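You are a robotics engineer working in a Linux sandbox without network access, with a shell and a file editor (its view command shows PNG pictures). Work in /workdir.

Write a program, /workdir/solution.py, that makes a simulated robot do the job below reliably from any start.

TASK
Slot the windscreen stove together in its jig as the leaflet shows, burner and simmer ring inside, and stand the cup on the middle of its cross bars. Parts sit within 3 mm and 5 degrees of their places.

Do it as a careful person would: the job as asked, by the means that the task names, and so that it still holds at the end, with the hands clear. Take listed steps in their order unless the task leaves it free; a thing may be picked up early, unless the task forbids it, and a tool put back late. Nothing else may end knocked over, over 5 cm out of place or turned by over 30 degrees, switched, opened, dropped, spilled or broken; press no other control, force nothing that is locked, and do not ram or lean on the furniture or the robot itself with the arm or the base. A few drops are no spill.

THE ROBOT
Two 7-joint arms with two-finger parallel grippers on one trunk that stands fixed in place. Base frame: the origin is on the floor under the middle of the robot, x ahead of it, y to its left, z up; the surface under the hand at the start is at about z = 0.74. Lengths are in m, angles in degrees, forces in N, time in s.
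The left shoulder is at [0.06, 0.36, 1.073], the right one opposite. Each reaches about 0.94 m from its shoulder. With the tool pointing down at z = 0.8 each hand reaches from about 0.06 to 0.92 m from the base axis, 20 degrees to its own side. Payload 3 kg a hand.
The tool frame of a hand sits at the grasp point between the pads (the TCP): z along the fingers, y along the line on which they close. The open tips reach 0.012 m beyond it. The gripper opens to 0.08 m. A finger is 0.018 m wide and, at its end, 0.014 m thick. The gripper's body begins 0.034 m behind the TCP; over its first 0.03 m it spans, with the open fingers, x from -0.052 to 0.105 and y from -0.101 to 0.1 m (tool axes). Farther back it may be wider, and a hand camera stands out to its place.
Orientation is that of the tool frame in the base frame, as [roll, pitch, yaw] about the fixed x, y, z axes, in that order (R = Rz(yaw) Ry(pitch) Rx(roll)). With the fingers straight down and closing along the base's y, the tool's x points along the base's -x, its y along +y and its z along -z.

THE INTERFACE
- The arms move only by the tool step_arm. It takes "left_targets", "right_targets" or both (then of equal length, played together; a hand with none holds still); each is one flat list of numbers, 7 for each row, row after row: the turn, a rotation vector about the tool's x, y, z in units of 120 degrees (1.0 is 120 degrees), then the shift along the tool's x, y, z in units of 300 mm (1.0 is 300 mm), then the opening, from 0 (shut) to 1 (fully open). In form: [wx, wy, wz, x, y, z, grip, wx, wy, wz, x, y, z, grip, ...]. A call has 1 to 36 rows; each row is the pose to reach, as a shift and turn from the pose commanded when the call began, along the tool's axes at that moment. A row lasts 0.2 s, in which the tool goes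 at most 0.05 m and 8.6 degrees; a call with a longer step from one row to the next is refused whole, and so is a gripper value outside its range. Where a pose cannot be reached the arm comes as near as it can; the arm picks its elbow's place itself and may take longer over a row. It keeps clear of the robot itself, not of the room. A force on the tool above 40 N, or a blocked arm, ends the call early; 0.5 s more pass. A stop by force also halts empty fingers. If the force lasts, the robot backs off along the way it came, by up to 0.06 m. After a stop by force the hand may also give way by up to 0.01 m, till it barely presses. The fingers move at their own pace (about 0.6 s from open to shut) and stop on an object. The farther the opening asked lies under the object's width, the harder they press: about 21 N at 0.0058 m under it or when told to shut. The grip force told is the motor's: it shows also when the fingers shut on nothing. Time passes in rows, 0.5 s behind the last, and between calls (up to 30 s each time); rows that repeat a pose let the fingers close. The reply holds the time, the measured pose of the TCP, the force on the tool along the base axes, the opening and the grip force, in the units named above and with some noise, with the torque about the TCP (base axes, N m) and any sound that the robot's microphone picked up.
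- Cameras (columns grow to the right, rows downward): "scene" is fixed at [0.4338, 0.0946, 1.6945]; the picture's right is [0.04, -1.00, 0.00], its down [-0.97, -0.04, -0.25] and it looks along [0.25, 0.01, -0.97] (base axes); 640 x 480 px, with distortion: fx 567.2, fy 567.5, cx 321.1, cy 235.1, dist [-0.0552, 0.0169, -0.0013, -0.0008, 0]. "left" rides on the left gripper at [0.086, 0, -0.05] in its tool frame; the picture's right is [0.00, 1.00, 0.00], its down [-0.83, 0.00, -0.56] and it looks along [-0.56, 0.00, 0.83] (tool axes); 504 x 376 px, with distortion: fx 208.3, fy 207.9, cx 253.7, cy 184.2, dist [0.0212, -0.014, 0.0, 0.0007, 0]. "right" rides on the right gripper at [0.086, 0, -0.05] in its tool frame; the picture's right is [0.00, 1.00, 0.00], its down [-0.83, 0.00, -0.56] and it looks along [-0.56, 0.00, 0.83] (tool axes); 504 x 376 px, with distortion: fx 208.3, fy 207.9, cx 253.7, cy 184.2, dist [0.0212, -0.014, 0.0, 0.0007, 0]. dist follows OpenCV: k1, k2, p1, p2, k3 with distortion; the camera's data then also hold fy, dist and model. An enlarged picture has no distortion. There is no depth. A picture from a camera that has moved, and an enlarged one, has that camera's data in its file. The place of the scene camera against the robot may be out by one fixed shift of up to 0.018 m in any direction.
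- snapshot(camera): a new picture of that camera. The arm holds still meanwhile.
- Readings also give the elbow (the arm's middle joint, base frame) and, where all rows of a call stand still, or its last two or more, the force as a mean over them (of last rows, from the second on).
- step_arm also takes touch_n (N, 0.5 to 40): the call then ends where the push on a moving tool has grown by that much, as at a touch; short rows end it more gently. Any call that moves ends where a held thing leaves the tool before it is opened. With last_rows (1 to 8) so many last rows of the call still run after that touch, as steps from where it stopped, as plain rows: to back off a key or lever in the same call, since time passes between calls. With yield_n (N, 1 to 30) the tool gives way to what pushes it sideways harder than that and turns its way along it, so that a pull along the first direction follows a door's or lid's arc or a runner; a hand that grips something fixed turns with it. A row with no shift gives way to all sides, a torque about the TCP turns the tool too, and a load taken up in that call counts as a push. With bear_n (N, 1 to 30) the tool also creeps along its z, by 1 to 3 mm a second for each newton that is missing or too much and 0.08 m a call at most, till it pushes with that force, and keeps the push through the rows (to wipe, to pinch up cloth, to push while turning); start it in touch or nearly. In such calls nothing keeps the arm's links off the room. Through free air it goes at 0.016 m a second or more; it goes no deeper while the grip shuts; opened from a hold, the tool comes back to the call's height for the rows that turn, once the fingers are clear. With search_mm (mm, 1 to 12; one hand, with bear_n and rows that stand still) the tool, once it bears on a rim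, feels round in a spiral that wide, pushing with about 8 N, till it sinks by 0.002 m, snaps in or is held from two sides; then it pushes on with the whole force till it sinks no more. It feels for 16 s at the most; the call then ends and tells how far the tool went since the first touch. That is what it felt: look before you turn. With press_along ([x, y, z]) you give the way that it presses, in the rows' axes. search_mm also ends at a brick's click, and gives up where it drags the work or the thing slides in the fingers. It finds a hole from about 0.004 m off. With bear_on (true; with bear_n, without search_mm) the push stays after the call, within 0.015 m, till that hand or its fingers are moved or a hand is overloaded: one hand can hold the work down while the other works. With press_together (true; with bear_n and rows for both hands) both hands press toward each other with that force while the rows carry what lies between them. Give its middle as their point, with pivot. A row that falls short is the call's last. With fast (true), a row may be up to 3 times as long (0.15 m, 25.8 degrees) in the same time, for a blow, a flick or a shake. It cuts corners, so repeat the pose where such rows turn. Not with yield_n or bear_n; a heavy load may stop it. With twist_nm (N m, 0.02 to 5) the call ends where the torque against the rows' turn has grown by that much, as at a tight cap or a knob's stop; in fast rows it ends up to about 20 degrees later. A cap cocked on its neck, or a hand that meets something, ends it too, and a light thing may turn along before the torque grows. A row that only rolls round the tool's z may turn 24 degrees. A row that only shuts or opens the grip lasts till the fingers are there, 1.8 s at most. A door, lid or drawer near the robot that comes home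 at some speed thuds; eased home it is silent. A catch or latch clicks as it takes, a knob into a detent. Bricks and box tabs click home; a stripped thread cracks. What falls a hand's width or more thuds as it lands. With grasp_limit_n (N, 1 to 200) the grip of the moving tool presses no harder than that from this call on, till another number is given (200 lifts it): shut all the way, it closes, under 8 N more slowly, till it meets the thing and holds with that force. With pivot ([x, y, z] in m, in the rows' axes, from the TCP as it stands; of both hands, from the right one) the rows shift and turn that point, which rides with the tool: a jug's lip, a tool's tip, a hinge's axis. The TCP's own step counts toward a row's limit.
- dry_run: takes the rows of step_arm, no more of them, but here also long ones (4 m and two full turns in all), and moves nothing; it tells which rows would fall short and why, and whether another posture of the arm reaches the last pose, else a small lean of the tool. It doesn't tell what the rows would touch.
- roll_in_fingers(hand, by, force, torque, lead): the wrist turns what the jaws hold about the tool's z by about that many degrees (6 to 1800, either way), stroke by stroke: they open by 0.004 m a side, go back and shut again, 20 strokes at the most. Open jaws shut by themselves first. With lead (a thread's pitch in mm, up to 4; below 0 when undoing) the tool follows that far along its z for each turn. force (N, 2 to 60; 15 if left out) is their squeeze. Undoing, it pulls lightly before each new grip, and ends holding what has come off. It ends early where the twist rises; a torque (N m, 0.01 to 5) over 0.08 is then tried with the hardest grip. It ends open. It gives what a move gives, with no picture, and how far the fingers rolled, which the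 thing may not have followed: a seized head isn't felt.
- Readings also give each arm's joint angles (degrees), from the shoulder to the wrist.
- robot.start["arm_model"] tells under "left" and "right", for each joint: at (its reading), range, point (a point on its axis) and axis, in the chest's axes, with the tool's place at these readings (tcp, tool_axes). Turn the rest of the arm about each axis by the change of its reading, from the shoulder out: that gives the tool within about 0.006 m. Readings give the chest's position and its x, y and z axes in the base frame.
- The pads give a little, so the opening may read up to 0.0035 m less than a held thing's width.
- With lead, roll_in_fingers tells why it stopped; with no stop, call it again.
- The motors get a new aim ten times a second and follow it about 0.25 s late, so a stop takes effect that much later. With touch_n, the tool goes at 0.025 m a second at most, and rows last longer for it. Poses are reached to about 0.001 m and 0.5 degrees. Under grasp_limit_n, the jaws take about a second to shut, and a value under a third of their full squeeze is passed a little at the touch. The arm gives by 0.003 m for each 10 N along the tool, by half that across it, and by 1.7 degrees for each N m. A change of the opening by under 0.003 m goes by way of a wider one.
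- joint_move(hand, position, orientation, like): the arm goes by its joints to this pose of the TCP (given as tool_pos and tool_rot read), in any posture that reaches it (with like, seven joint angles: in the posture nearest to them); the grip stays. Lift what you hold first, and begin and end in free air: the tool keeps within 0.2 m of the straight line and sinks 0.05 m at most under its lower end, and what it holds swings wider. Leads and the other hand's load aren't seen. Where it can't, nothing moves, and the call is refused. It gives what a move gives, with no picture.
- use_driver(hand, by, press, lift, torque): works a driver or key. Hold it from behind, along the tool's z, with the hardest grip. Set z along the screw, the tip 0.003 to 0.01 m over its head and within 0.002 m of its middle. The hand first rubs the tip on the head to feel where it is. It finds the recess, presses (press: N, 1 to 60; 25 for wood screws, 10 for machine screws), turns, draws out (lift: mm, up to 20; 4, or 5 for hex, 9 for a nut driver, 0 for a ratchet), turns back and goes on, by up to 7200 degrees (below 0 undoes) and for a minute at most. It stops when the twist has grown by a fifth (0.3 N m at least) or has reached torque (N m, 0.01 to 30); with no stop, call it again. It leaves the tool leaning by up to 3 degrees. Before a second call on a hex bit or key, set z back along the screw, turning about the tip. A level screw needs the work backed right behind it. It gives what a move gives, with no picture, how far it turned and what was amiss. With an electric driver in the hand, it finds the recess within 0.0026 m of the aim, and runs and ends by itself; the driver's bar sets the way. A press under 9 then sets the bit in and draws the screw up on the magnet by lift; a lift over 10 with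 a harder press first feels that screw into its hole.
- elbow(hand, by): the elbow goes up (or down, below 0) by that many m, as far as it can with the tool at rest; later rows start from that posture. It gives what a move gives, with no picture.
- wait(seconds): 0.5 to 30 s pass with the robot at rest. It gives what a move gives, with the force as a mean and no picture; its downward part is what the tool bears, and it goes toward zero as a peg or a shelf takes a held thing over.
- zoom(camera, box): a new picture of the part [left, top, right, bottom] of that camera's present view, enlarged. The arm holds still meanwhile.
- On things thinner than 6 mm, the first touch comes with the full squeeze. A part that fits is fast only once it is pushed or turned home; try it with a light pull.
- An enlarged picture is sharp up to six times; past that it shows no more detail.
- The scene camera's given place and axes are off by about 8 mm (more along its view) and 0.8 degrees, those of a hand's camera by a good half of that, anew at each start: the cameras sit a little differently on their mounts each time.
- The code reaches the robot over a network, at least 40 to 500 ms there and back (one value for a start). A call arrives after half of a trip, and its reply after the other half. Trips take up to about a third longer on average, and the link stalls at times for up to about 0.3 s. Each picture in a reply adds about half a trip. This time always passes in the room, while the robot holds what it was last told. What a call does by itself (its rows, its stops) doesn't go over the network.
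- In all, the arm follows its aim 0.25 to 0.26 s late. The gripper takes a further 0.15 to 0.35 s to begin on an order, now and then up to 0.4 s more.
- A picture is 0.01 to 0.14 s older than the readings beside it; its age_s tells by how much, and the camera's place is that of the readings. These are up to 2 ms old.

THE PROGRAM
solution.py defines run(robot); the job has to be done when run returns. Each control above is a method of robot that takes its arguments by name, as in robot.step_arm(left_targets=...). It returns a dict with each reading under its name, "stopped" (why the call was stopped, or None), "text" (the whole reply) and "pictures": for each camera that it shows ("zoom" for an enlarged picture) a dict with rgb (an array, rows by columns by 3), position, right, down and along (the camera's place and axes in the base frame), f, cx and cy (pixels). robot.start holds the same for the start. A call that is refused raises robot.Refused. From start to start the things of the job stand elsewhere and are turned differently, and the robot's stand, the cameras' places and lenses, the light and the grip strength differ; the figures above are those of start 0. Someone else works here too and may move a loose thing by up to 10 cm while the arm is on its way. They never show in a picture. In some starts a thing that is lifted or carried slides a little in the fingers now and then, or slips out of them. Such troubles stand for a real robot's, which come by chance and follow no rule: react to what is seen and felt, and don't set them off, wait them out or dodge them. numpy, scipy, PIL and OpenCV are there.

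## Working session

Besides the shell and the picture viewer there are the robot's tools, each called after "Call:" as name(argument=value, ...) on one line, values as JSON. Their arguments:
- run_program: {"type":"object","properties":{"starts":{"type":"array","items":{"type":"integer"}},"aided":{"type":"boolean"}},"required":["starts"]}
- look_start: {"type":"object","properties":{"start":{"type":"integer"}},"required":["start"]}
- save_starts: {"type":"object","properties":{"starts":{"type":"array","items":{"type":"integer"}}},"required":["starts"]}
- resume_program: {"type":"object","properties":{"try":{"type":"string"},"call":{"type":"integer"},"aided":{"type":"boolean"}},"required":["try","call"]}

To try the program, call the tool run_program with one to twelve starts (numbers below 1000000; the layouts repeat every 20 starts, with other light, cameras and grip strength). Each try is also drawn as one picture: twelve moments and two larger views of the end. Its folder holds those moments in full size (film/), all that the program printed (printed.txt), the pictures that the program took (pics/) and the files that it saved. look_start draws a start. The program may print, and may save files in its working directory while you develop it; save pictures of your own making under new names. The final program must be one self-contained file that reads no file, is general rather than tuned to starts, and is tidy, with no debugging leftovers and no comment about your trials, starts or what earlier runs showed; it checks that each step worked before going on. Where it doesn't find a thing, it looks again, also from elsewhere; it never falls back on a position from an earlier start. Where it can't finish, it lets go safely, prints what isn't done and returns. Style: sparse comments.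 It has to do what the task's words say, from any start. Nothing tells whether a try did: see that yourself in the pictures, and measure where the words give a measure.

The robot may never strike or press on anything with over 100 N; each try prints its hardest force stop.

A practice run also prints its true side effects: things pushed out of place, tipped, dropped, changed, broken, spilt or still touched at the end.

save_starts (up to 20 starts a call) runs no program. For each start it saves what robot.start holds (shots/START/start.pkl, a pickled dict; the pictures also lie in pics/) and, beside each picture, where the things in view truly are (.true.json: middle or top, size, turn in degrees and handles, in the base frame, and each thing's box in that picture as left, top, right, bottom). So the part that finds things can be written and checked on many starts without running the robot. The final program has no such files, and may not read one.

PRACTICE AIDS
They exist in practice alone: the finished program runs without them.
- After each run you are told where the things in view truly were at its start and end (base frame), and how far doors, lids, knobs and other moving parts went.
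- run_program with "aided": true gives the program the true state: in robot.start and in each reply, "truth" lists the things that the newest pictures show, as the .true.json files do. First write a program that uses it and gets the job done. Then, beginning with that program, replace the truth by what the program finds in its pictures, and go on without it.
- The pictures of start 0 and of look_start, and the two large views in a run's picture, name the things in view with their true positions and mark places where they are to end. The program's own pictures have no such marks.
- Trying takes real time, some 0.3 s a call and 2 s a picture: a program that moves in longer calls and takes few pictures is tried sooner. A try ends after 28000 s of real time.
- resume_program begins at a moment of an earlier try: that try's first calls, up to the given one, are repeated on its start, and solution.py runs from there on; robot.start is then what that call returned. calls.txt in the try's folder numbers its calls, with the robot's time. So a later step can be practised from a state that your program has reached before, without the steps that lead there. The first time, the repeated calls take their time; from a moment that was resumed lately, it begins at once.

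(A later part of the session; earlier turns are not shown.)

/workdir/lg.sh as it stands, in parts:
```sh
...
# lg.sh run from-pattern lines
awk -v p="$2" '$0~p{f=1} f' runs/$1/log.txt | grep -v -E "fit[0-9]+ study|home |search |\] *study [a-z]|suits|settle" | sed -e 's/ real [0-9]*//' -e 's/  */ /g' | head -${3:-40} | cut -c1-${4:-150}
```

```bash
cd /workdir && grep -v -E "fit[0-9]+ study|home |search |\] *study [a-z]|suits|settle" runs/030_start51/log.txt | sed -e 's/ real [0-9]*//' -e 's/  */ /g' | awk '/FORCED/{f=1} f' | cut -c1-230 | head -150
```

```text
[179] FORCED DROP brass cross bar at [15.4 -42.0 129.6 99.4 -149.8 0.3]
[180] TRUTH blue jet burner [-1.0 -0.3 18.1] 0 -20.0
[180] TRUTH brass simmer ring [-2.0 -0.3 28.1] 0 -7.0
[180] TRUTH silver side wall [3.1 -47.3 35.1] 2 0.0
[180] TRUTH silver side wall [3.9 45.7 35.1] 0 0.0
[180] TRUTH black end wall [-43.0 -1.3 35.1] 2 -90.0
[180] TRUTH black end wall [50.0 -1.2 35.1] 1 90.0
[180] TRUTH brass cross bar [8.0 -24.3 46.1] 65 22.0
[181] TROUBLE forced drop [0.0799, 0.0001]
[181] recover brass cross bar t 286.6
[191] fit58 follow_board 0.87 m308 0.83/703 0.92/724 d [-0.3 -0.7 -0.4 -0.1 0.0 0.1] mid [-0.3 -0.7 -0.4 -0.1 0.0 0.1]
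[191] follow_board -> [695.0 -9.7 751.9 0.0 0.0 -0.1]
[197] study -> False
[203] study -> False
[209] study -> [171.1 135.9 2.2 114.4 -108.5 -25.9]
[214] study -> False
[221] study -> False
[227] study -> False
[233] study -> False
[240] study -> [174.5 135.1 -0.9 95.4 -86.2 -51.2]
[244] study -> [174.3 138.8 -0.7 94.3 -86.1 -51.3]
[248] study -> [-62.3 114.1 31.7 0.1 0.5 -111.4]
[252] study -> [49.3 -0.6 35.2 -1.0 -1.0 89.5]
[257] study -> [-43.5 -1.0 35.0 -1.8 1.5 -90.5]
[261] study -> [-1.6 0.0 28.3 -0.3 2.2 -117.2]
[261] build_in brass cross bar t 441.2
[265] study -> [2.8 -47.6 35.3 1.9 -0.0 -0.0]
[270] study -> [3.7 45.4 35.2 0.4 -0.1 0.1]
[274] study -> [162.7 122.7 -1.5 46.2 -45.3 -78.1]
[274] choose -> None
[274] drag brass cross bar t 464.7
[278] fit152 confirm 0.79 m41 0.80/240 d [-0.0 -4.4 0.5 -5.2 -0.1 -0.3] mid [160.6 122.5 -4.1 42.2 -41.5 -79.9]
[279] step_arm left 32 {'touch_n': 2.5} F [0.5, -0.1, -0.3] w 0.0003 t 481.7 ['stopped in row 24 (left hand): touch']
[280] BEAR t: 486.3 | left_tool_pos: [0.8551, 0.1731, 0.7544] | left_tool_rot: [-180.0, 13.8, -179.9] | left_ft_force: [0.2, -0.3, 0.4] | left_moment: [-0.02, -0.04, -0.03] | left_width: 0.0003 | left_gripper_force: 30.2 | left_jo
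[285] study -> [139.8 156.0 11.9 32.4 -70.1 -77.8]
[285] choose -> None
[285] drag brass cross bar t 493.9
[289] fit162 confirm 0.37 m-35 0.36/220 d [0.0 -1.3 -0.0 0.8 0.0 0.1] mid [139.2 155.6 10.6 32.9 -70.7 -77.3]
[289] TROUBLE the brass cross bar is no longer where it was [0.0001, 0.0801]
[289] recover brass cross bar t 504.4
[295] fit163 follow_board 0.89 m315 0.82/703 0.95/713 d [-0.1 -0.1 -0.2 -0.1 0.0 0.1] mid [-0.1 -0.1 -0.2 -0.1 0.0 0.1]
[295] follow_board -> [695.0 -9.7 751.9 0.0 0.0 -0.1]
[299] study -> [-62.3 114.0 31.8 -0.1 0.2 -111.4]
[303] study -> [49.6 -0.7 34.6 -0.4 -0.5 89.6]
[307] study -> [-43.3 -1.0 34.4 -2.2 2.2 -90.4]
[311] study -> [-1.7 -0.0 28.6 0.3 1.6 -117.2]
[311] build_in brass cross bar t 534.6
[316] study -> [2.6 -47.2 35.1 2.1 0.0 0.1]
[320] study -> [3.7 45.5 35.5 0.3 -0.2 0.2]
[324] study -> False
[330] study -> [65.6 17.0 5.1 88.4 85.3 52.7]
[334] study -> False
[340] study -> [87.2 251.6 -11.3 -0.2 123.9 130.2]
[344] study -> [87.9 249.0 -13.4 -0.6 126.1 128.2]
[344] choose -> None
[344] drag brass cross bar t 591.9
[344] TROUBLE there is no way to take the brass cross bar [0.0799, 0.0801]
[344] recover brass cross bar t 591.9
[354] fit207 follow_board 0.89 m318 0.84/694 0.94/710 d [-0.0 -0.2 -0.5 -0.0 -0.0 0.1] mid [-0.0 -0.2 -0.5 -0.0 -0.0 0.1]
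[354] follow_board -> [695.0 -9.7 751.9 0.0 0.0 -0.1]
[358] study -> [-62.1 114.2 31.6 0.1 0.4 -111.4]
[363] study -> [49.2 -0.5 35.0 -0.7 -0.5 89.6]
[368] study -> [-43.2 -0.7 34.7 -2.0 1.9 -90.5]
[372] study -> [-1.7 -0.1 28.6 0.2 1.3 -117.2]
[372] build_in brass cross bar t 654.6
[377] study -> [3.0 -47.0 34.8 2.1 0.0 0.0]
[381] study -> [3.7 45.4 35.2 0.4 -0.1 0.1]
[385] study -> False
[391] study -> False
[397] study -> False
[403] study -> False
[409] study -> False
[415] study -> False
[421] study -> False
[428] study -> [7.8 -24.3 45.0 -31.4 -75.2 -117.3]
[432] study -> [7.8 -24.2 45.4 -30.9 -74.9 -117.6]
[433] choose -> right h73 lean 44 span 2 n1 tip [33.0 -0.0 -6.0] z [-1.0 0.0 -0.3] cost 7.2 room 6
[436] fit275 confirm 0.91 m29 0.90/111 d [0.2 0.6 0.2 0.7 -0.1 -0.2] mid [8.0 -24.2 45.9 -30.6 -75.8 -117.2]
[437] step_arm right 13 {'touch_n': 6} F [-0.2, -0.4, 1.2] w 0.0087 t 812.0 ['stopped in row 11 (right hand): touch']
[437] TRUTH silver side wall [3.9 44.7 35.1] 1 0.0
[437] TRUTH black end wall [-43.0 -1.3 35.1] 0 -90.0
[437] TRUTH black end wall [50.0 -1.2 35.1] 2 90.0
[437] TRUTH brass cross bar [8.0 -24.3 45.1] 64 22.0
[437] TROUBLE the right hand met something: stopped in row 11 (right hand): the force on the tool changed by as much as was asked; the commanded pose now lies on the row's line, as far along as the tool got [0.0799, 0.0087]
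[437] recover brass cross bar t 812.0
[438] TRUTH silver side wall [0.1 -47.3 35.1] 1 0.0
[438] TRUTH silver side wall [1.9 45.7 35.1] 1 0.0
[438] TRUTH black end wall [-44.0 -0.3 35.1] 2 -91.0
[438] TRUTH black end wall [48.0 -1.2 35.1] 2 89.0
[438] TRUTH brass cross bar [8.0 -24.3 47.1] 66 24.0
[439] TRUTH silver side wall [-2.9 -47.3 35.1] 2 0.0
[439] TRUTH silver side wall [1.9 45.7 35.1] 0 0.0
[439] TRUTH black end wall [-46.0 -1.3 35.1] 0 -93.0
[439] TRUTH black end wall [46.0 -1.2 35.1] 2 87.0
[439] TRUTH brass cross bar [7.0 -25.3 48.1] 64 25.0
[443] fit276 follow_board 0.87 m305 0.81/706 0.93/714 d [0.1 -0.9 -0.7 -0.1 0.0 -0.0] mid [0.1 -0.9 -0.7 -0.1 0.0 -0.0]
[443] follow_board -> [695.0 -9.7 751.9 0.0 0.0 -0.1]
[447] study -> [-62.2 114.0 31.7 -0.0 0.5 -111.4]
[451] study -> [45.4 -0.6 34.9 -0.8 -0.7 86.9]
[456] study -> [-46.3 -0.8 34.6 -0.1 -0.1 -92.9]
[460] study -> [-1.9 -0.1 29.0 -0.2 0.5 -117.2]
[460] build_in brass cross bar t 845.3
[464] study -> [-3.2 -47.1 35.1 1.7 -0.1 -0.1]
[468] study -> [2.0 45.6 35.1 -0.1 -0.1 -0.0]
[473] study -> [8.2 -24.7 46.0 -31.4 -76.3 -114.4]
[474] choose -> right h76 lean 42 span 2 n1 tip [33.0 -0.0 -6.0] z [-1.0 0.0 -0.3] cost 7.4 room 6
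[476] fit284 confirm 0.69 m12 0.64/116 d [-0.1 2.2 -0.5 -3.3 0.5 0.6] mid [10.3 -26.0 47.6 -32.8 -72.6 -116.4]
[477] step_arm right 13 {'touch_n': 6} F [-0.8, -0.1, -0.5] w 0.0077 t 900.1 ['stopped in row 11 (right hand): touch']
[477] TRUTH brass simmer ring [-2.0 -0.3 29.1] 0 -7.0
[477] TRUTH silver side wall [14.1 -47.3 36.1] 2 0.0
[477] TRUTH silver side wall [14.9 45.7 36.1] 1 0.0
[477] TRUTH black end wall [-32.0 -1.3 35.1] 1 -90.0
[477] TRUTH black end wall [61.0 -1.2 36.1] 2 90.0
[477] TRUTH brass cross bar [17.0 -21.3 41.1] 76 25.0
[477] TROUBLE the right hand met something: stopped in row 11 (right hand): the force on the tool changed by as much as was asked; the commanded pose now lies on the row's line, as far along as the tool got [0.0799, 0.0077]
[477] recover brass cross bar t 900.1
[483] fit285 follow_board 0.83 m265 0.82/696 0.83/729 d [-0.4 -0.3 -0.2 0.0 0.0 0.2] mid [-0.4 -0.3 -0.2 0.0 0.0 0.2]
[483] follow_board -> [695.0 -9.7 751.9 0.0 0.0 -0.1]
[487] study -> [-62.2 114.0 31.4 -0.3 0.6 -111.4]
[492] study -> [60.5 -0.7 36.2 2.0 -2.1 -90.3]
[497] study -> [-32.4 -0.6 34.9 -1.4 1.5 -90.2]
[501] study -> [14.5 45.7 35.7 -0.9 0.3 179.9]
[505] study -> [14.2 -47.2 35.6 1.0 2.9 -179.9]
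[510] study -> [-2.0 0.3 28.9 -2.0 2.5 -117.2]
[510] build_in first side wall t 961.3
[515] study -> [14.4 -47.2 35.4 -0.9 -2.2 179.9]
[516] choose -> right h-0 lean 9 span 2 n2 tip [-29.0 0.0 -28.0] z [-0.1 0.0 -1.0] cost 3.8 room 16
[518] fit315 confirm 0.88 m76 0.87/307 d [0.1 -0.2 0.3 -1.7 -0.0 0.1] mid [14.4 -47.2 35.8 -0.9 -2.6 179.9]
[520] TRUTH blue jet burner [-1.0 0.7 18.1] 0 -19.0
[520] TRUTH brass simmer ring [-2.0 0.7 28.1] 0 -6.0
[520] TRUTH silver side wall [14.1 -46.3 36.1] 1 0.0
[520] TRUTH silver side wall [13.9 46.7 36.1] 1 0.0
[520] TRUTH black end wall [-32.0 -0.3 35.1] 1 -90.0
[520] TRUTH black end wall [61.0 -0.2 36.1] 3 90.0
[520] TRUTH brass cross bar [15.0 -18.3 38.1] 64 19.0
[520] grip -> right width 1.2 of 2.0
[521] TRUTH silver side wall [14.1 -46.3 51.1] 1 0.0
[521] TRUTH silver side wall [13.9 45.7 36.1] 1 0.0
[521] TRUTH black end wall [-32.0 -0.3 49.1] 1 -90.0
[521] TRUTH black end wall [60.0 -0.2 50.1] 3 90.0
[523] TRUTH brass simmer ring [-1.0 0.7 29.1] 0 -6.0
[523] TRUTH silver side wall [0.0 -46.3 83.1] 0 0.0
[523] TRUTH silver side wall [13.9 44.7 36.1] 1 0.0
[523] TRUTH black end wall [-41.0 -0.3 81.1] 1 -97.0
[523] TRUTH black end wall [53.0 -0.2 82.1] 2 82.0
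[523] TRUTH brass cross bar [8.0 -30.3 24.1] 27 19.0
[525] TRUTH black end wall [52.0 -0.2 82.1] 2 83.0
[527] fit316 measure 0.68 m61 0.65/349 0.71/360 d [0.0 0.2 -0.5 0.3 -0.1 0.1] mid [-0.2 -46.1 83.3 0.6 -0.1 -180.0]
[529] fit317 measure 0.70 m74 0.69/356 0.70/359 d [0.1 0.2 0.2 0.3 -0.0 0.1] mid [-0.2 -46.1 82.7 0.5 -0.1 -180.0]
[529] fit318 measure 0.39 m-53 0.27/236 0.55/186 d [-6.9 0.1 -4.0 -0.0 2.2 -0.4] mid [47.6 -45.9 75.8 168.8 1.0 -62.3]
```

```bash
cd /workdir && cat src/c_vision.py
```

```text
# ---------------------------------------------------------------- vision

# Hue from and to, saturation from and to, least value.
COLOURS = {'blue': (205, 255, 0.45, 1, 0.05), 'brass': (34, 56, 0.58, 1, 0.08), 'orange': (13, 31, 0.62, 1, 0.12),
           'wood': (22, 46, 0.2, 0.58, 0.12)}


class View:
    """A picture whose camera, with axes right, down and along, stands at T."""

    def __init__(self, picture, T=None):
        axes = np.array([picture['right'], picture['down'], picture['along']]).T
        self.T = frame(Rot.from_matrix(axes).as_matrix(), picture['position']) if T is None else T
        self.rgb, self.dist = picture['rgb'], picture.get('dist')
        self.f = np.array([picture['f'], picture.get('fy', picture['f'])])
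        self.c = np.array([picture['cx'], picture['cy']])
        self.size, self.hands = np.array(self.rgb.shape[1::-1]), []
        self.image = cv2.GaussianBlur(np.sqrt(self.rgb.astype(np.float32) + 4), (0, 0), 0.7)
        self.hsv = cv2.cvtColor(np.maximum(self.image ** 2 - 4, 0) / 255, cv2.COLOR_RGB2HSV)

    @property
    def eye(self):
        return self.T[:3, 3]

    def bend(self, xy):
        if self.dist is None:
            return xy
        k1, k2, p1, p2, k3 = self.dist
        x, y = xy[..., 0], xy[..., 1]
        r2 = np.minimum(x * x + y * y, 3)
        g = 1 + r2 * (k1 + r2 * (k2 + r2 * k3))
        return np.stack([x * g + 2 * p1 * x * y + p2 * (r2 + 2 * x * x),
                         y * g + 2 * p2 * x * y + p1 * (r2 + 2 * y * y)], -1)

    def project(self, P):
        C = apply(inv(self.T), P)
        return self.bend(C[..., :2] / np.maximum(C[..., 2:], 1e-4)) * self.f + self.c

    def on_plane(self, uv, z):
        """Where the rays through pixels meet the level z."""
        xy = seen = (np.asarray(uv, float) - self.c) / self.f
        for _ in range(4):
            xy = xy + seen - self.bend(xy)
        ray = xy @ self.T[:3, :2].T + self.T[:3, 2]
        return self.eye + ray * (z - self.eye[2]) / np.minimum(ray[..., 2:], -1e-3)

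    def within(self, uv, margin=3):
        return np.all((uv > margin) & (uv < self.size - 1 - margin), -1)

    def sees(self, P, things=()):
        ok = self.within(self.project(P)) & ((P - self.eye) @ self.T[:3, 2] > 0.02)
        ok[ok] = unhidden(P[ok], self.eye, [*things, *self.hands])
        return ok

    def mask(self, colour):
        h0, h1, s0, s1, v0 = COLOURS[colour]
        h, s, v = np.moveaxis(self.hsv, 2, 0)
        return ((h >= h0) & (h <= h1) & (s >= s0) & (s <= s1) & (v >= v0)).astype(np.uint8)

    def blobs(self, colour):
        """Middle and area in pixels of each patch of a colour."""
        _, _, stats, middles = cv2.connectedComponentsWithStats(self.mask(colour))
        return [(m, s[4]) for m, s in zip(middles[1:], stats[1:]) if s[4] >= 8]

    def profiles(self, uv, normal, reach):
        """Edge strength across each point, every half pixel from -reach to reach."""
        across = uv[:, None] + normal[:, None] * np.arange(-reach - 1, reach + 1.1, 0.5)[:, None]
        side = normal[:, None, ::-1] * [1, -1]
        a, b, c = (sample(self.image, across + side * k) for k in (-2, 0, 2))
        mean = (a + b + c) / 3
        strength = np.linalg.norm(mean[:, 4:] - mean[:, :-4], axis=2)
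        return np.maximum(strength - 0.4 * np.linalg.norm(a - c, axis=2)[:, 2:-2], 0)


def sample(image, uv):
    uv = np.clip(uv, -10, 2000).astype(np.float32)
    return cv2.remap(image, uv[..., 0], uv[..., 1], cv2.INTER_LINEAR, borderMode=cv2.BORDER_REPLICATE)


class Fit:
    """The pose that best lays a model's edges on those in the views.

    It is sought near `start`, by shifts and turns in the frame `about` of spread `sigma`
    (mm and degrees). `others` are (solids, pose) pairs that may hide the model.
    `score` is the share of the visible edges that were found; `merit` also counts how many they are.
    """
    FULL, FAINT = 0.9, 0.2

    def __init__(self, views, solids, start, sigma, about=None, others=()):
        self.views, self.solids, self.others = views, solids, list(others)
        self.about = start if about is None else about
        self.rest = inv(self.about) @ start
        self.sigma = np.array(sigma) * MM_DEG
        self.x, self.information, self.score, self.merit = np.zeros(6), np.eye(6), 0.0, -np.inf
        for width in (1.0, 0.25):
            if not self.choose_points():
                return
            self.anneal(width)
        if self.choose_points():
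            for reach in (3, 2, 1.5, 1.5):
                self.refine(reach)

    @property
    def T(self):
        return self.pose(self.x)

    @property
    def covariance(self):
        return np.linalg.inv(self.information) * np.outer(self.sigma, self.sigma)

    def pose(self, x):
        return self.about @ twist(x * self.sigma) @ self.rest

    def choose_points(self):
        T, self.points = self.T, []
        for view in self.views:
            eye = apply(inv(T), view.eye)
            P, D, N, W = edges_of(self.solids, eye)
            ok = W > 0
            ok[ok] = view.sees(apply(T, (P + N * 0.2 * MM)[ok]), [(self.solids, T)] + self.others)
            # Edges seen end-on crowd their points into a few pixels.
            W = W * np.minimum(1, 1.5 * np.linalg.norm(np.cross(D, unit(P - eye)), axis=1))
            if ok.any():
                self.points.append((view, P[ok], D[ok], W[ok]))
        self.count = sum(len(p[1]) for p in self.points)
        return self.count >= 20

    def linearise(self):
        T = self.T
        moved = [self.pose(self.x + e * 1e-3) for e in np.eye(6)]
        for view, P, D, W in self.points:
            uv = view.project(apply(T, P))
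            normal = unit(view.project(apply(T, P + D * 1e-4)) - uv)[:, ::-1] * [1, -1]
            J = np.stack([np.sum((view.project(apply(M, P)) - uv) * normal, 1) * 1e3 for M in moved], 1)
            yield view, uv, normal, J, W * view.within(uv)

    def anneal(self, width):
        """A population search over the whole spread, on edge profiles that get ever sharper."""
        terms = list(self.linearise())
        J, W = (np.concatenate([term[i] for term in terms]) for i in (3, 4))
        typical = np.sqrt(np.mean(np.sum(J * J, 1))) * width
        reach = int(np.clip(3.5 * typical, 6, 110))
        G = np.concatenate([view.profiles(uv, normal, reach) for view, uv, normal, _, _ in terms])
        G = np.minimum(G / self.FULL, 1)
        G -= 0.7 * cv2.blur(G, (41, 1))
        rng = np.random.default_rng(0)
        some = rng.permutation(len(J))[:500]
        J, G = J[some].astype(np.float32), (G[some] * W[some, None]).astype(np.float32)
        rows, metric = np.arange(len(J)) * G.shape[1], J.T @ J / len(J)
        pool = np.r_[np.zeros((1, 6)), rng.normal(size=(2500, 6)) * width * rng.choice([0.3, 1, 1.4], (2500, 1))]
        for blur in np.geomspace(max(typical / 5, 1.0), 0.5, 9):
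            soft = cv2.GaussianBlur(G, (0, 0), 2 * blur, sigmaY=0.01)
            soft[:, [0, -1]] = 0
            index = np.clip((pool.astype(np.float32) @ J.T + reach) * 2 + 0.5, 0, G.shape[1] - 1).astype(np.int32)
            value = soft.ravel()[index + rows].sum(1) * np.exp(-0.006 * np.sum((pool + self.x) ** 2, 1))
            best = pool[np.argsort(-value)[:40]]
            step = np.linalg.cholesky(np.linalg.inv(metric / (0.7 * blur) ** 2 + np.eye(6) / (0.5 * width) ** 2))
            jumps = rng.normal(size=(1200, 6)) @ step.T * rng.choice([0.4, 1, 2], (1200, 1))
            pool = np.r_[best, np.zeros((1, 6)), np.repeat(best, 30, 0) + jumps]
        self.x = self.x + best[0]

    def refine(self, reach):
        H, g, found, total = np.eye(6), -self.x, 0.0, 1e-9
        offsets = np.arange(-4, 4.1, 0.5)
        for view, uv, normal, J, W in self.linearise():
            G = view.profiles(uv, normal, 4)
            peaks = G[:, 1:-1] * (G[:, 1:-1] >= G[:, :-2]) * (G[:, 1:-1] > G[:, 2:])
            i = 1 + np.argmax(np.minimum(peaks, self.FULL) * np.exp(-(offsets[1:-1] / reach) ** 2), 1)
            k = np.arange(len(i))
            a, b, c, strength = G[k, i - 1], G[k, i], G[k, i + 1], peaks[k, i - 1]
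            d = offsets[i] + 0.5 * np.clip(0.5 * (a - c) / np.minimum(a - 2 * b + c, -1e-6), -0.5, 0.5)
            w = 0.4 * W * np.minimum(strength / self.FULL, 1) * (strength > self.FAINT) / (1 + (3 * d / reach) ** 2)
            H, g = H + J.T @ (J * w[:, None]), g + J.T @ (w * d)
            found += np.sum(W * (np.abs(d) < 1.3) * (strength > self.FAINT))
            total += W.sum()
        self.x = self.x + np.linalg.solve(H, g)
        self.information, self.score, self.merit = H, found / total, found - 0.55 * total


def loose_edges(view, things, backdrop):
    """The sharp edges of a view that are not those of known things or of the backdrop, as doubled directions."""
    gx, gy = (cv2.Sobel(view.image, -1, *order) / 4 for order in ((1, 0), (0, 1)))
    power = np.sum(gx * gx + gy * gy, 2)
    field = np.dstack([np.sum(gy * gy - gx * gx, 2), np.sum(-2 * gx * gy, 2)])
    sharp = np.sqrt(power) - 0.8 * cv2.GaussianBlur(np.sqrt(power), (0, 0), 3)
    grid = np.stack(np.meshgrid(*(np.arange(2, n, 4) for n in view.size)), -1)
    hidden = ~unhidden(view.on_plane(grid, BOARD_Z - BOARD_THICK).reshape(-1, 3), view.eye, [*backdrop, *view.hands])
    known = cv2.resize(hidden.reshape(grid.shape[:2]).astype(np.uint8), power.shape[::-1])
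    for solids, T in things:
        P, D, N, _ = edges_of(solids, apply(inv(T), view.eye))
        ok = view.sees(apply(T, P + N * 0.2 * MM) + Z * 0.6 * MM, things)
        ends = view.project(apply(T, np.stack([P - D * 2.2 * MM, P + D * 2.2 * MM], 1)[ok]))
        cv2.polylines(known, list(np.round(ends).astype(np.int32)), False, 1, 5)
    return field * (np.clip((sharp - 0.1) / 0.3, 0, 1) * (1 - known) / (power + 1e-6))[..., None]


def likeness(part, pool, view, field, blur):
    """How well the part's sketch, with its middle at each pose of the pool, lies on the edges."""
    spread = blur * view.f[0] / np.linalg.norm(pool[0, :3, 3] - view.eye)
    soft = cv2.GaussianBlur(field, (0, 0), spread) * max(1, 0.8 * spread)
    sketch = np.insert(part.sketch.reshape(-1, 3), 3, 1, axis=1).T.astype(np.float32)
    lens = np.array([[view.f[0], 0, view.c[0]], [0, view.f[1], view.c[1]], [0, 0, 1]]) @ inv(view.T)[:3]
    values = []
    for some in np.array_split(pool, 1 + len(pool) // 5000):
        P = ((lens @ some).astype(np.float32).reshape(-1, 4) @ sketch).reshape(len(some), 3, *part.sketch.shape[:2])
        uv = P[:, :2] / np.maximum(P[:, 2:], 0.01)
        d = np.roll(uv, -1, 3) - uv
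        (u, v), (du, dv) = (a.reshape(len(some), 2, -1).swapaxes(0, 1) for a in (uv + d / 2, d))
        seen = cv2.remap(soft, u, v, cv2.INTER_LINEAR)
        along = (seen[..., 0] * (du * du - dv * dv) + seen[..., 1] * 2 * du * dv) / (du * du + dv * dv + 1)
        eye = unit(np.einsum('nij,ni->nj', some[:, :3, :3], view.eye - some[:, :3, 3]))
        if isinstance(part, Round):
            shown = (eye[:, :2] @ sketch[:2] > 0) | (eye[:, 2:] * sketch[2] > 0)
        else:
            # Seen edge-on, a plate would fit any one line.
            shown = np.interp(np.abs(eye[:, 1:2]), [0, 0.3], [0.3, 1])
        values.append(np.mean(np.clip(along, -0.1, 0.8) * shown, 1))
    return np.concatenate(values)


def search(part, pool, views, things, backdrop=()):
    """The few poses of a part that best explain the loose edges, bred from a pool of poses of its middle."""
    fields = [loose_edges(view, things, backdrop) for view in views]
    rng, brood = np.random.default_rng(0), max(len(pool) // 5, 8000)
    for blur, keep in zip(np.geomspace(7, 1.2, 9) * MM, np.geomspace(brood / 20, 4, 9).astype(int)):
        value = sum(likeness(part, pool, view, field, blur) for view, field in zip(views, fields))
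        pool = pool[np.argsort(-value)[:keep * 200]]
        # Only the best of those that are much alike goes on.
        axis = pool[:, :3, 0 if isinstance(part, Plate) else 2]
        kind = np.c_[pool[:, :3, 3] / 0.012, 2 * axis[:, [0, 1, 0]] * axis[:, [0, 1, 1]], 3 * pool[:, 2, 2] ** 2]
        best = pool[np.sort(np.unique(np.round(kind), axis=0, return_index=True)[1])[:keep]]
        steps = rng.normal(size=(brood, 6)) * blur * np.r_[1, 1, 1, 1 / (part.reach * np.array([0.5, 1, 1]))]
        pool = np.r_[best, best[np.arange(brood) % len(best)] @ twist(steps * rng.choice([0.35, 0.7, 1.2], (brood, 1)))]
    return [T @ shift(*-part.middle) for T in best]


def scatter(part, centre, radius):
    """Many poses in which a part's middle might lie within the radius of a place."""
    rng, n = np.random.default_rng(0), int(2e4 + 1e7 * radius ** 2)
    roll = np.choose(rng.choice(3, n, p=(0.2, 0.45, 0.35) if isinstance(part, Plate) else (0.6, 0.25, 0.15)),
                     [rng.normal(0, 10, n), rng.normal(90, 10, n), rng.uniform(0, 180, n)])
    angles = np.c_[roll, rng.normal(size=n) * rng.choice([4, 12, 35], n), rng.uniform(0, 360, n)]
    pool = twist(np.c_[np.zeros((n, 3)), Rot.from_euler('xyz', angles, degrees=True).as_rotvec()])
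    lowest = (pool[:, 2, :3] @ part.sketch.reshape(-1, 3).T).min(1)
    level = np.choose(rng.choice(3, n, p=(0.5, 0.35, 0.15)), [rng.choice([-12, 0], n), *rng.uniform(0, [15, 80], (n, 2)).T])
    pool[:, :3, 3] = centre + unit(rng.normal(size=(n, 3)) * [1, 1, 0]) * radius * rng.uniform(size=(n, 1)) ** 0.65
    pool[:, 2, 3] = BOARD_Z + level * MM - lowest
    return pool


def match_board(views):
    """The board's rough pose from its wood and the grey floor plate in it, and how well it matches."""
    cell = 4 * MM
    xs, ys = np.arange(0.1, 1.2, cell), np.arange(-0.8, 0.8, cell)
    grid = np.stack(np.meshgrid(xs, ys, [BOARD_Z], indexing='ij'), -1)[:, :, 0]
    wood, count = np.zeros(grid.shape[:2]), np.zeros(grid.shape[:2])
    for view in views:
        uv = view.project(grid)
        seen = view.within(uv)
        wood += seen * (2 * sample(view.mask('wood').astype(np.float32), uv) - 0.7)
        count += seen
    wood = (wood / np.maximum(count, 1)).astype(np.float32)
    span = np.arange(-85, 86) * cell
    best = (-np.inf, None)
    for yaw in sorted(range(-45, 46, 3), key=abs):
        x, y = np.moveaxis(np.stack(np.meshgrid(span, span, indexing='ij'), -1) @ turn(Z, yaw)[:2, :2], 2, 0)
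        on = (abs(x) < 0.14) & (abs(y) < 0.26)
        around = (abs(x) < 0.17) & (abs(y) < 0.29) & ~on
        plate = np.maximum(abs(x), abs(y)) < 0.06
        template = on * ~((x > 0) & (abs(y) > 0.1)) - 1.5 * around - 4.0 * plate
        score = cv2.filter2D(wood, -1, template.astype(np.float32), borderType=cv2.BORDER_CONSTANT)
        i, j = np.unravel_index(score.argmax(), score.shape)
        if score[i, j] > best[0]:
            best = (score[i, j], shift(xs[i], ys[j], BOARD_Z) @ turn(Z, yaw))
    return best[1], best[0] / 9000


def painted(part, T, view, others=()):
    """Pixels at which a round part at T shows its colour, and the area that each stands for."""
    P = apply(T, part.paint)
    facing = np.sum((part.paint_normals @ T[:3, :3].T) * unit(view.eye - P), 1)
    ok = facing > 0.1
    ok[ok] = view.sees(P[ok], [(part.solids, T), *others])
    return view.project(P[ok]), facing[ok] * np.hypot(*part.paint[ok, :2].T)


def shows(part, T, views, others=()):
    """Whether the views have the face of a plate at T, or some of the colour that a round part should show there."""
    if isinstance(part, Plate):
        return any(abs(unit(view.eye - T[:3, 3]) @ T[:3, 1]) > 0.25 for view in views)
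    found = total = 0.0
    for view in views:
        uv, area = painted(part, T, view, others)
        if len(uv) > 8:
            found += sample(view.mask(part.colour).astype(np.float32), uv[None])[0] @ area
            total += area.sum()
    return found >= 0.12 * total
```

```bash
cd /workdir && grep -v -E "fit[0-9]+ study|home |search |\] *study [a-z]|suits|settle" runs/030_start51/log.txt | sed -e 's/ real [0-9]*//' -e 's/  */ /g' | awk '/^\[529\]/{f=1} f' | grep -v TRUTH | cut -c1-330 | head -60; grep -n -E "fit[0-9]+ study" runs/030_start51/log.txt | awk '$0~/\[(209|240|244|274|285|330|340|344|428|432)\]/' | cut -c1-200
```

```text
[529] fit317 measure 0.70 m74 0.69/356 0.70/359 d [0.1 0.2 0.2 0.3 -0.0 0.1] mid [-0.2 -46.1 82.7 0.5 -0.1 -180.0]
[529] fit318 measure 0.39 m-53 0.27/236 0.55/186 d [-6.9 0.1 -4.0 -0.0 2.2 -0.4] mid [47.6 -45.9 75.8 168.8 1.0 -62.3]
[529] fit319 measure 0.37 m-58 0.25/236 0.55/186 d [-1.4 0.1 -4.4 -0.0 2.2 -0.4] mid [47.8 -45.9 75.7 168.8 0.9 -62.4]
[529] fit320 measure 0.39 m-53 0.28/236 0.55/186 d [-7.1 0.1 -3.3 -0.0 2.2 -0.4] mid [47.5 -45.9 75.9 168.8 1.0 -62.3]
[529] fit321 measure 0.38 m-56 0.26/234 0.51/188 d [-3.0 0.1 0.8 0.0 2.7 -0.4] mid [54.5 -45.9 70.0 168.7 0.9 -62.4]
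[531] step_arm right 17 {'touch_n': 6} F [0.1, 0.3, 2.7] w 0.0012 t 997.7 []
[531] lower -> gap -0.46 off [-0.2 0.2 -0.5 -0.2 -0.2 0.1]
[536] fit322 inspect 0.73 m95 0.63/359 0.84/364 d [0.1 -0.2 0.3 0.0 0.1 0.2] mid [0.2 -46.1 34.8 -0.0 0.3 -179.7]
[536] build_in second side wall t 1001.8
[541] study -> [13.7 45.8 35.8 -0.7 1.2 179.6]
[542] choose -> left h-1 lean 0 span 2 n2 tip [0.0 0.0 -22.4] z [0.0 0.0 -1.0] cost 2.6 room 16
[544] fit324 confirm 0.75 m46 0.75/317 d [0.2 0.2 0.1 0.9 0.1 -0.0] mid [13.4 45.6 35.9 -0.8 1.4 179.5]
[546] grip -> left width 2.0 of 2.0
[553] fit325 measure 0.79 m123 0.78/351 0.80/340 d [0.1 0.3 0.7 0.1 -0.4 0.1] mid [0.1 45.8 83.1 -0.8 -0.2 179.7]
[559] step_arm left 17 {'touch_n': 6} F [-0.4, 1.0, 4.6] w 0.002 t 1040.3 ['stopped in row 9 (left hand): touch']
[559] lower -> gap 15.50 off [-1.6 -0.3 15.5 0.9 0.4 0.1]
[562] fit326 measure 0.78 m101 0.77/324 0.76/291 d [0.1 0.0 -0.1 0.1 -2.9 -0.1] mid [1.6 46.8 62.2 4.6 -0.6 -179.8]
[568] step_arm left 17 {'touch_n': 6} F [-1.4, 1.6, 4.7] w 0.0016 t 1048.5 ['stopped in row 7 (left hand): touch']
[568] lower -> gap 18.50 off [-2.3 -0.3 18.5 0.9 0.3 0.3]
[571] fit327 measure 0.79 m105 0.81/318 0.77/292 d [0.1 -0.0 -0.4 0.1 -4.6 -0.0] mid [3.0 46.8 61.0 7.0 -0.5 -179.6]
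[577] step_arm left 17 {'touch_n': 6} F [-1.1, 1.2, 5.7] w 0.002 t 1056.8 ['stopped in row 7 (left hand): touch']
[577] lower -> gap 18.51 off [-3.3 -0.5 18.5 1.0 0.6 0.2]
[580] fit328 measure 0.78 m102 0.80/315 0.74/303 d [-0.0 -0.0 -0.2 -0.1 -3.7 -0.0] mid [3.5 47.1 61.4 6.0 -0.2 -179.7]
[585] step_arm left 17 {'touch_n': 6} F [-1.3, 0.8, 4.9] w 0.0018 t 1064.5 ['stopped in row 9 (left hand): touch']
[585] lower -> gap 17.20 off [-2.4 -0.6 17.2 1.3 0.6 -0.0]
[588] fit329 measure 0.81 m111 0.85/303 0.76/309 d [0.3 -0.0 -0.4 0.0 -3.7 -0.0] mid [2.8 47.9 61.3 -6.1 0.8 179.8]
[594] step_arm left 17 {'touch_n': 6} F [-1.5, 0.0, 3.9] w 0.0018 t 1072.8 ['stopped in row 7 (left hand): touch']
[594] lower -> gap 17.93 off [-1.2 -0.8 17.9 0.6 0.6 -0.2]
[597] fit330 measure 0.80 m106 0.83/295 0.76/310 d [0.1 0.0 -0.1 -0.0 -4.5 -0.0] mid [1.2 46.9 61.9 -7.4 -0.3 179.7]
[603] step_arm left 17 {'touch_n': 6} F [-1.4, 2.2, 5.3] w 0.0016 t 1081.0 ['stopped in row 6 (left hand): touch']
[603] lower -> gap 19.00 off [-2.8 0.9 19.0 0.7 0.6 0.4]
[604] TROUBLE the second side wall does not go in [0.0018, 0.0799]
[604] recover second side wall t 1082.2
[608] build_in second side wall t 1088.2
[614] fit331 measure 0.84 m131 0.86/312 0.83/333 d [0.2 0.0 -0.1 -0.1 -4.8 -0.1] mid [0.5 45.7 81.8 -6.9 -1.1 179.8]
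[618] step_arm left 17 {'touch_n': 6} F [-0.7, 0.7, 1.6] w 0.0017 t 1098.0 ['stopped in row 7 (left hand): touch']
[618] lower -> gap 17.41 off [-3.8 0.7 17.4 0.8 0.6 0.4]
[621] fit332 measure 0.81 m106 0.85/292 0.76/315 d [0.2 0.0 0.0 0.2 -0.9 0.1] mid [2.0 45.5 62.8 1.8 -1.0 -179.6]
[626] step_arm left 17 {'touch_n': 6} F [0.2, 0.9, 5.5] w 0.0019 t 1105.2 ['stopped in row 5 (left hand): touch']
[626] lower -> gap 20.09 off [-4.5 0.3 20.1 0.9 0.8 -0.3]
[629] fit333 measure 0.83 m112 0.91/261 0.75/309 d [0.1 0.0 -0.1 -0.0 -3.0 0.0] mid [2.7 47.0 61.3 -5.2 0.1 179.6]
[630] step_arm left 2 {} F [0.6, 0.5, 3.2] w 0.002 t 1107.4 ['left hand out of reach, approached as far as the arm can: row 1 (row 1: the arm is stretched; short by 0.006 m and 2.0 degrees)']
[630] TROUBLE the left arm stopped: it fell short [0.002, 0.0799]
[630] recover second side wall t 1107.4
[634] lay_down t 1113.9
[635] dry left hand would fall short: row 1 (row 1: joint 3 at its end (1 is at the shoulder); short by 0.024 m and 0.0 degrees; another posture of the arm reaches the last pose)
[636] dry left hand would fall short: row 1 (row 1: joint 3 at its end (1 is at the shoulder); short by 0.024 m and 0.0 degrees; another posture of the arm reaches the last pose)
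[637] dry left hand would fall short: row 1 (row 1: joint 3 at its end (1 is at the shoulder); short by 0.024 m and 0.0 degrees; another posture of the arm reaches the last pose)
[638] dry left hand would fall short: row 1 (row 1: joint 3 at its end (1 is at the shoulder); short by 0.024 m and 0.0 degrees; another posture of the arm reaches the last pose)
[639] dry left hand would fall short: row 1 (row 1: joint 3 at its end (1 is at the shoulder); short by 0.024 m and 0.0 degrees; another posture of the arm reaches the last pose)
[640] dry left hand would fall short: row 1 (row 1: joint 3 at its end (1 is at the shoulder); short by 0.024 m and 0.0 degrees; another posture of the arm reaches the last pose)
[641] dry left hand would fall short: row 1 (row 1: joint 3 at its end (1 is at the shoulder); short by 0.024 m and 0.0 degrees; another posture of the arm reaches the last pose)
[642] dry left hand would fall short: row 1 (row 1: joint 3 at its end (1 is at the shoulder); short by 0.024 m and 0.0 degrees; another posture of the arm reaches the last pose)
[643] dry left hand would fall short: row 1 (row 1: joint 3 at its end (1 is at the shoulder); short by 0.024 m and 0.0 degrees; another posture of the arm reaches the last pose)
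[644] dry left hand would fall short: row 1 (row 1: joint 3 at its end (1 is at the shoulder); short by 0.024 m and 0.0 degrees; another posture of the arm reaches the last pose)
[645] dry left hand would fall short: row 1 (row 1: joint 3 at its end (1 is at the shoulder); short by 0.024 m and 0.0 degrees; another posture of the arm reaches the last pose)
[645] TROUBLE there is no place to set the second side wall down [0.002, 0.0799]
[645] recover second side wall t 1113.9
[645] build_in second side wall t 1113.9
[645] hand_over t 1113.9
186:[209]   fit71 study 0.64 m35 0.74/153 0.70/108 0.52/250 d [-1.8 0.1 0.1 0.8 -0.4 1.6] mid [155.7 131.4 -15.9 37.1 42.7 83.2]
187:[209]   fit72 study 0.55 m1 0.52/211 0.55/251 0.59/245 d [0.4 -0.3 0.4 -1.7 0.6 -1.2] mid [171.1 135.7 2.2 21.0 23.0 91.0]
188:[209]   fit73 study 0.52 m-19 0.46/216 0.48/246 0.54/241 d [0.1 -1.6 0.6 4.6 0.3 -0.2] mid [169.6 135.6 3.0 13.3 16.5 91.5]
189:[209]   fit74 study 0.53 m-13 0.48/214 0.51/251 0.55/243 d [0.2 -1.2 0.4 3.6 0.3 -0.4] mid [170.1 136.5 2.7 15.6 18.9 91.1]
190:[209]   fit75 study 0.60 m22 0.65/164 0.57/121 0.58/249 d [0.9 0.7 -0.1 -1.9 -0.3 -1.6] mid [155.3 132.4 -15.5 94.8 -95.2 -43.4]
191:[209]   fit76 study 0.57 m13 0.56/203 0.57/251 0.61/244 d [-0.6 -0.3 -0.3 2.2 0.6 1.2] mid [171.1 135.9 2.2 114.4 -108.5 -25.9]
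192:[209]   fit77 study 0.55 m-0 0.50/211 0.55/251 0.55/242 d [-0.1 -2.2 -0.4 -6.6 0.1 -0.1] mid [170.2 135.7 2.6 117.8 -112.4 -19.3]
193:[209]   fit78 study 0.55 m1 0.51/203 0.53/251 0.58/242 d [-0.1 -1.4 -0.4 -4.1 0.4 0.5] mid [170.2 136.4 2.6 116.5 -111.9 -20.3]
246:[240]   fit113 study 0.54 m-8 0.56/246 0.54/238 0.50/246 d [-0.1 -1.0 0.6 3.4 -0.1 0.4] mid [170.1 134.6 3.8 19.3 21.7 91.3]
247:[240]   fit114 study 0.53 m-10 0.55/246 0.52/243 0.51/246 d [-0.3 -0.7 0.5 0.9 -0.1 0.3] mid [170.2 134.6 3.7 20.2 22.4 91.2]
248:[240]   fit115 study 0.57 m13 0.45/252 0.63/252 0.61/256 d [0.0 0.4 -0.1 0.8 0.1 0.3] mid [174.5 135.1 -0.9 95.4 -86.2 -51.2]
249:[240]   fit116 study 0.54 m-8 0.55/248 0.54/247 0.52/253 d [-0.5 -0.6 -0.6 -1.6 0.1 -0.1] mid [169.8 135.2 3.9 116.0 -110.4 -22.5]
250:[240]   fit117 study 0.53 m-10 0.50/249 0.55/247 0.55/250 d [-0.4 -0.4 -0.5 0.1 0.3 0.4] mid [170.0 135.3 3.9 114.6 -109.6 -23.8]
251:[240]   fit118 study 0.51 m-25 0.42/253 0.62/253 0.46/200 d [0.4 0.1 0.2 -0.9 0.1 -0.8] mid [174.7 135.6 -1.2 46.0 47.5 85.8]
254:[244]   fit119 study 0.52 m-11 0.49/252 0.55/252 d [-3.7 0.0 -0.2 -0.8 0.0 0.6] mid [174.3 138.8 -0.7 94.3 -86.1 -51.3]
255:[244]   fit120 study 0.47 m-31 0.51/242 0.42/199 d [0.7 1.0 0.2 -0.6 0.2 -0.3] mid [174.1 135.8 0.0 45.5 47.3 86.3]
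257:[244]   fit121 study 0.64 m31 0.72/244 0.51/235 d [-0.6 7.2 -2.5 -6.5 0.5 -0.5] mid [166.3 119.4 -3.1 40.6 -39.9 -80.2]
258:[244]   fit122 study 0.65 m36 0.75/241 0.54/240 d [-0.3 0.0 1.3 7.8 -2.6 -1.2] mid [184.3 126.9 -31.5 97.5 105.3 45.9]
259:[244]   fit123 study 0.74 m75 0.55/243 0.84/237 d [-1.0 1.1 1.9 -4.8 -4.5 1.3] mid [168.3 138.0 -15.8 -26.6 -23.6 90.0]
260:[244]   fit124 study 0.79 m92 0.57/244 0.90/233 d [0.8 0.6 0.2 -4.8 -2.4 0.6] mid [168.5 131.7 -15.6 -25.4 -24.6 90.5]
261:[244]   fit125 study 0.50 m-17 0.44/241 0.53/237 d [1.6 7.7 -1.3 4.0 1.5 0.7] mid [163.3 120.4 -0.7 91.9 98.1 50.3]
262:[244]   fit126 study 0.69 m46 0.78/233 0.56/235 d [0.2 -0.0 -1.4 -7.8 -2.1 1.0] mid [184.4 127.0 -31.6 38.3 -32.2 -80.6]
263:[244]   fit127 study 0.72 m59 0.55/251 0.84/240 d [0.6 1.1 -2.0 4.9 -3.9 -1.2] mid [168.2 138.4 -15.7 -112.4 107.7 -34.0]
264:[244]   fit128 study 0.77 m87 0.57/251 0.90/239 d [-0.7 0.6 -0.6 4.8 -2.1 -0.6] mid [168.3 131.5 -15.3 -112.5 106.7 -31.9]
297:[274]   fit143 study 0.54 m-3 0.57/252 0.52/252 d [-0.5 0.7 0.0 0.1 -0.0 0.6] mid [173.9 139.2 -0.1 93.8 -86.6 -51.0]
299:[274]   fit144 study 0.60 m17 0.53/238 0.68/235 d [1.4 6.6 1.1 1.0 -0.0 -0.2] mid [162.7 122.7 -1.5 46.2 -45.3 -78.1]
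300:[274]   fit145 study 0.66 m36 0.53/234 0.73/233 d [0.1 4.8 -3.9 -1.7 1.8 -0.8] mid [163.4 123.0 0.1 40.0 -39.8 -80.4]
301:[274]   fit146 study 0.32 m-55 0.39/155 0.25/137 d [-0.7 -1.5 2.7 0.5 0.1 -2.4] mid [156.9 124.6 -7.6 47.9 -43.6 -80.2]
302:[274]   fit147 study 0.69 m46 0.55/235 0.72/233 d [0.3 4.9 -4.7 -3.5 1.6 -0.2] mid [163.4 123.9 0.0 40.3 -39.4 -80.3]
303:[274]   fit148 study 0.48 m-28 0.28/236 0.59/241 d [-0.5 3.8 -3.4 15.3 -0.1 -0.2] mid [159.3 123.3 -2.7 99.0 105.4 40.0]
304:[274]   fit149 study 0.48 m-24 0.49/237 0.44/241 d [-0.1 4.6 2.5 -0.9 1.9 0.7] mid [162.1 122.9 0.7 92.0 97.6 48.7]
305:[274]   fit150 study 0.46 m-30 0.50/239 0.43/241 d [-1.2 7.8 -1.3 3.9 0.7 0.1] mid [163.0 123.1 -0.5 91.9 98.2 50.8]
306:[274]   fit151 study 0.62 m23 0.48/238 0.70/251 d [1.8 4.9 4.6 3.4 1.5 0.1] mid [163.2 126.0 0.0 93.8 99.3 47.0]
314:[285]   fit153 study 0.36 m-45 0.36/144 0.36/139 d [3.5 0.4 0.3 0.9 -0.5 -0.1] mid [162.5 179.1 -10.6 71.0 -68.3 -67.4]
316:[285]   fit154 study 0.47 m-25 0.51/202 0.42/207 d [-0.1 -2.1 0.9 8.8 -0.6 0.4] mid [146.7 150.4 2.5 38.0 -68.8 -76.7]
317:[285]   fit155 study 0.49 m-19 0.57/204 0.38/208 d [-0.1 -2.0 1.0 7.1 -0.1 0.0] mid [147.3 149.8 1.7 37.5 -70.4 -76.0]
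318:[285]   fit156 study 0.54 m-4 0.58/233 0.50/243 d [-0.1 -2.2 -0.6 -6.0 0.8 0.2] mid [139.8 156.6 11.9 79.8 79.3 34.1]
319:[285]   fit157 study 0.46 m-28 0.52/187 0.35/191 d [-0.5 -1.9 1.5 8.2 -0.9 0.4] mid [148.9 151.4 -0.4 37.8 -69.8 -76.3]
320:[285]   fit158 study 0.47 m-25 0.49/208 0.44/211 d [-0.3 -2.4 -0.3 -8.8 0.2 -0.0] mid [147.0 149.8 2.1 78.9 79.5 40.0]
321:[285]   fit159 study 0.49 m-19 0.58/213 0.40/216 d [-0.0 -2.4 -0.2 -7.3 0.2 0.0] mid [147.8 149.4 1.1 77.5 78.6 38.6]
322:[285]   fit160 study 0.55 m-1 0.61/231 0.48/238 d [0.7 -2.3 0.4 6.0 -0.0 0.3] mid [139.8 156.0 11.9 32.4 -70.1 -77.8]
323:[285]   fit161 study 0.45 m-32 0.51/210 0.38/211 d [-1.0 -2.4 -0.7 -8.6 -0.1 -0.1] mid [149.1 149.7 -0.8 77.9 78.9 39.8]
367:[330]   fit179 study 0.58 m9 0.59/81 0.59/77 0.56/166 d [-2.2 -0.2 -0.8 2.6 -3.1 -1.0] mid [65.3 16.3 4.9 81.9 81.0 56.8]
368:[330]   fit180 study 0.57 m6 0.49/75 0.72/72 0.53/159 d [-1.3 -0.2 -1.5 0.7 -4.0 -1.3] mid [65.6 17.0 5.1 87.5 84.4 53.3]
369:[330]   fit181 study 0.60 m13 0.54/80 0.76/80 0.56/166 d [-1.3 -0.3 -1.5 0.6 -4.0 -1.3] mid [65.6 17.0 5.1 88.4 85.3 52.7]
370:[330]   fit182 study 0.58 m8 0.53/84 0.69/80 0.57/171 d [-1.1 -0.3 -1.4 0.6 -3.9 -1.0] mid [65.6 17.0 5.1 88.0 85.2 52.8]
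371:[330]   fit183 study 0.57 m4 0.67/79 0.60/79 0.47/176 d [1.3 2.3 3.2 1.7 -0.9 0.4] mid [63.7 17.2 7.9 58.5 -59.9 -74.8]
372:[330]   fit184 study 0.58 m9 0.55/78 0.60/84 0.50/179 d [1.4 0.5 1.8 -1.0 -3.6 1.4] mid [65.6 16.8 5.9 49.2 -53.2 -80.5]
373:[330]   fit185 study 0.58 m9 0.55/78 0.63/84 0.51/181 d [1.4 0.8 2.0 -1.6 -4.0 1.8] mid [65.7 16.9 6.3 47.3 -51.8 -81.2]
374:[330]   fit186 study 0.56 m4 0.53/78 0.65/83 0.50/179 d [1.2 0.6 1.7 -1.3 -3.8 1.1] mid [65.6 16.8 6.0 48.0 -52.4 -81.0]
391:[340]   fit197 study 0.70 m32 1.00/49 0.26/73 0.82/145 d [0.1 -2.0 2.0 -1.6 -0.8 -0.4] mid [87.2 251.5 -11.0 93.1 -0.3 0.1]
392:[340]   fit198 study 0.65 m27 1.00/108 0.54/123 0.52/140 d [-0.4 -2.2 -2.7 1.7 -1.1 0.1] mid [87.7 252.9 -15.6 -0.7 99.3 149.3]
393:[340]   fit199 study 0.64 m23 1.00/84 0.60/123 0.48/141 d [-0.5 -1.2 -1.8 1.1 -2.1 1.0] mid [87.7 253.1 -15.9 -1.0 99.7 148.6]
394:[340]   fit200 study 0.67 m31 1.00/108 0.57/123 0.46/141 d [-0.7 -1.3 -2.1 1.2 -1.3 -0.0] mid [87.7 253.1 -16.1 -1.3 98.7 149.2]
395:[340]   fit201 study 0.72 m37 0.98/54 0.37/68 0.80/140 d [-0.1 -2.3 -1.9 1.8 -0.8 0.3] mid [87.2 251.6 -11.3 -0.2 123.9 130.2]
396:[340]   fit202 study 0.67 m32 1.00/99 0.35/126 0.62/150 d [0.3 -1.4 2.7 -1.5 -1.1 0.0] mid [87.6 252.6 -14.8 112.9 -0.9 0.7]
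397:[340]   fit203 study 0.64 m23 1.00/84 0.48/126 0.53/153 d [0.4 -0.5 1.8 -0.8 -2.0 -0.4] mid [87.6 252.8 -15.3 112.6 -1.8 1.2]
398:[340]   fit204 study 0.63 m21 0.98/91 0.49/128 0.51/154 d [0.7 -0.8 2.0 -1.0 -1.4 -0.1] mid [87.6 253.0 -15.6 113.3 -1.2 0.9]
401:[344]   fit205 study 0.81 m40 0.73/130 0.93/60 d [-0.7 -2.0 -2.8 1.9 0.3 -0.2] mid [87.9 249.0 -13.4 -0.6 126.1 128.2]
402:[344]   fit206 study 0.78 m34 0.66/130 0.91/58 d [0.7 -2.1 2.8 -1.9 0.3 0.1] mid [87.9 249.0 -13.4 90.9 -0.2 0.4]
516:[428]   fit271 study 0.76 m87 0.77/120 0.74/224 0.78/230 d [-0.1 2.2 0.9 9.3 0.8 2.5] mid [7.8 -24.3 45.0 108.0 44.2 -28.9]
517:[428]   fit272 study 0.88 m141 0.92/127 0.85/229 0.86/225 d [0.2 2.2 -0.9 -9.3 0.8 -2.5] mid [7.8 -24.3 45.0 -31.4 -75.2 -117.3]
520:[432]   fit273 study 0.86 m91 0.82/221 0.87/238 d [0.2 0.2 0.3 -0.1 0.4 -0.2] mid [7.8 -24.2 45.4 -30.9 -74.9 -117.6]
521:[432]   fit274 study 0.68 m37 0.63/222 0.70/239 d [-0.2 0.2 -0.3 0.1 0.4 0.2] mid [7.8 -24.2 45.4 108.2 44.2 -28.4]
```

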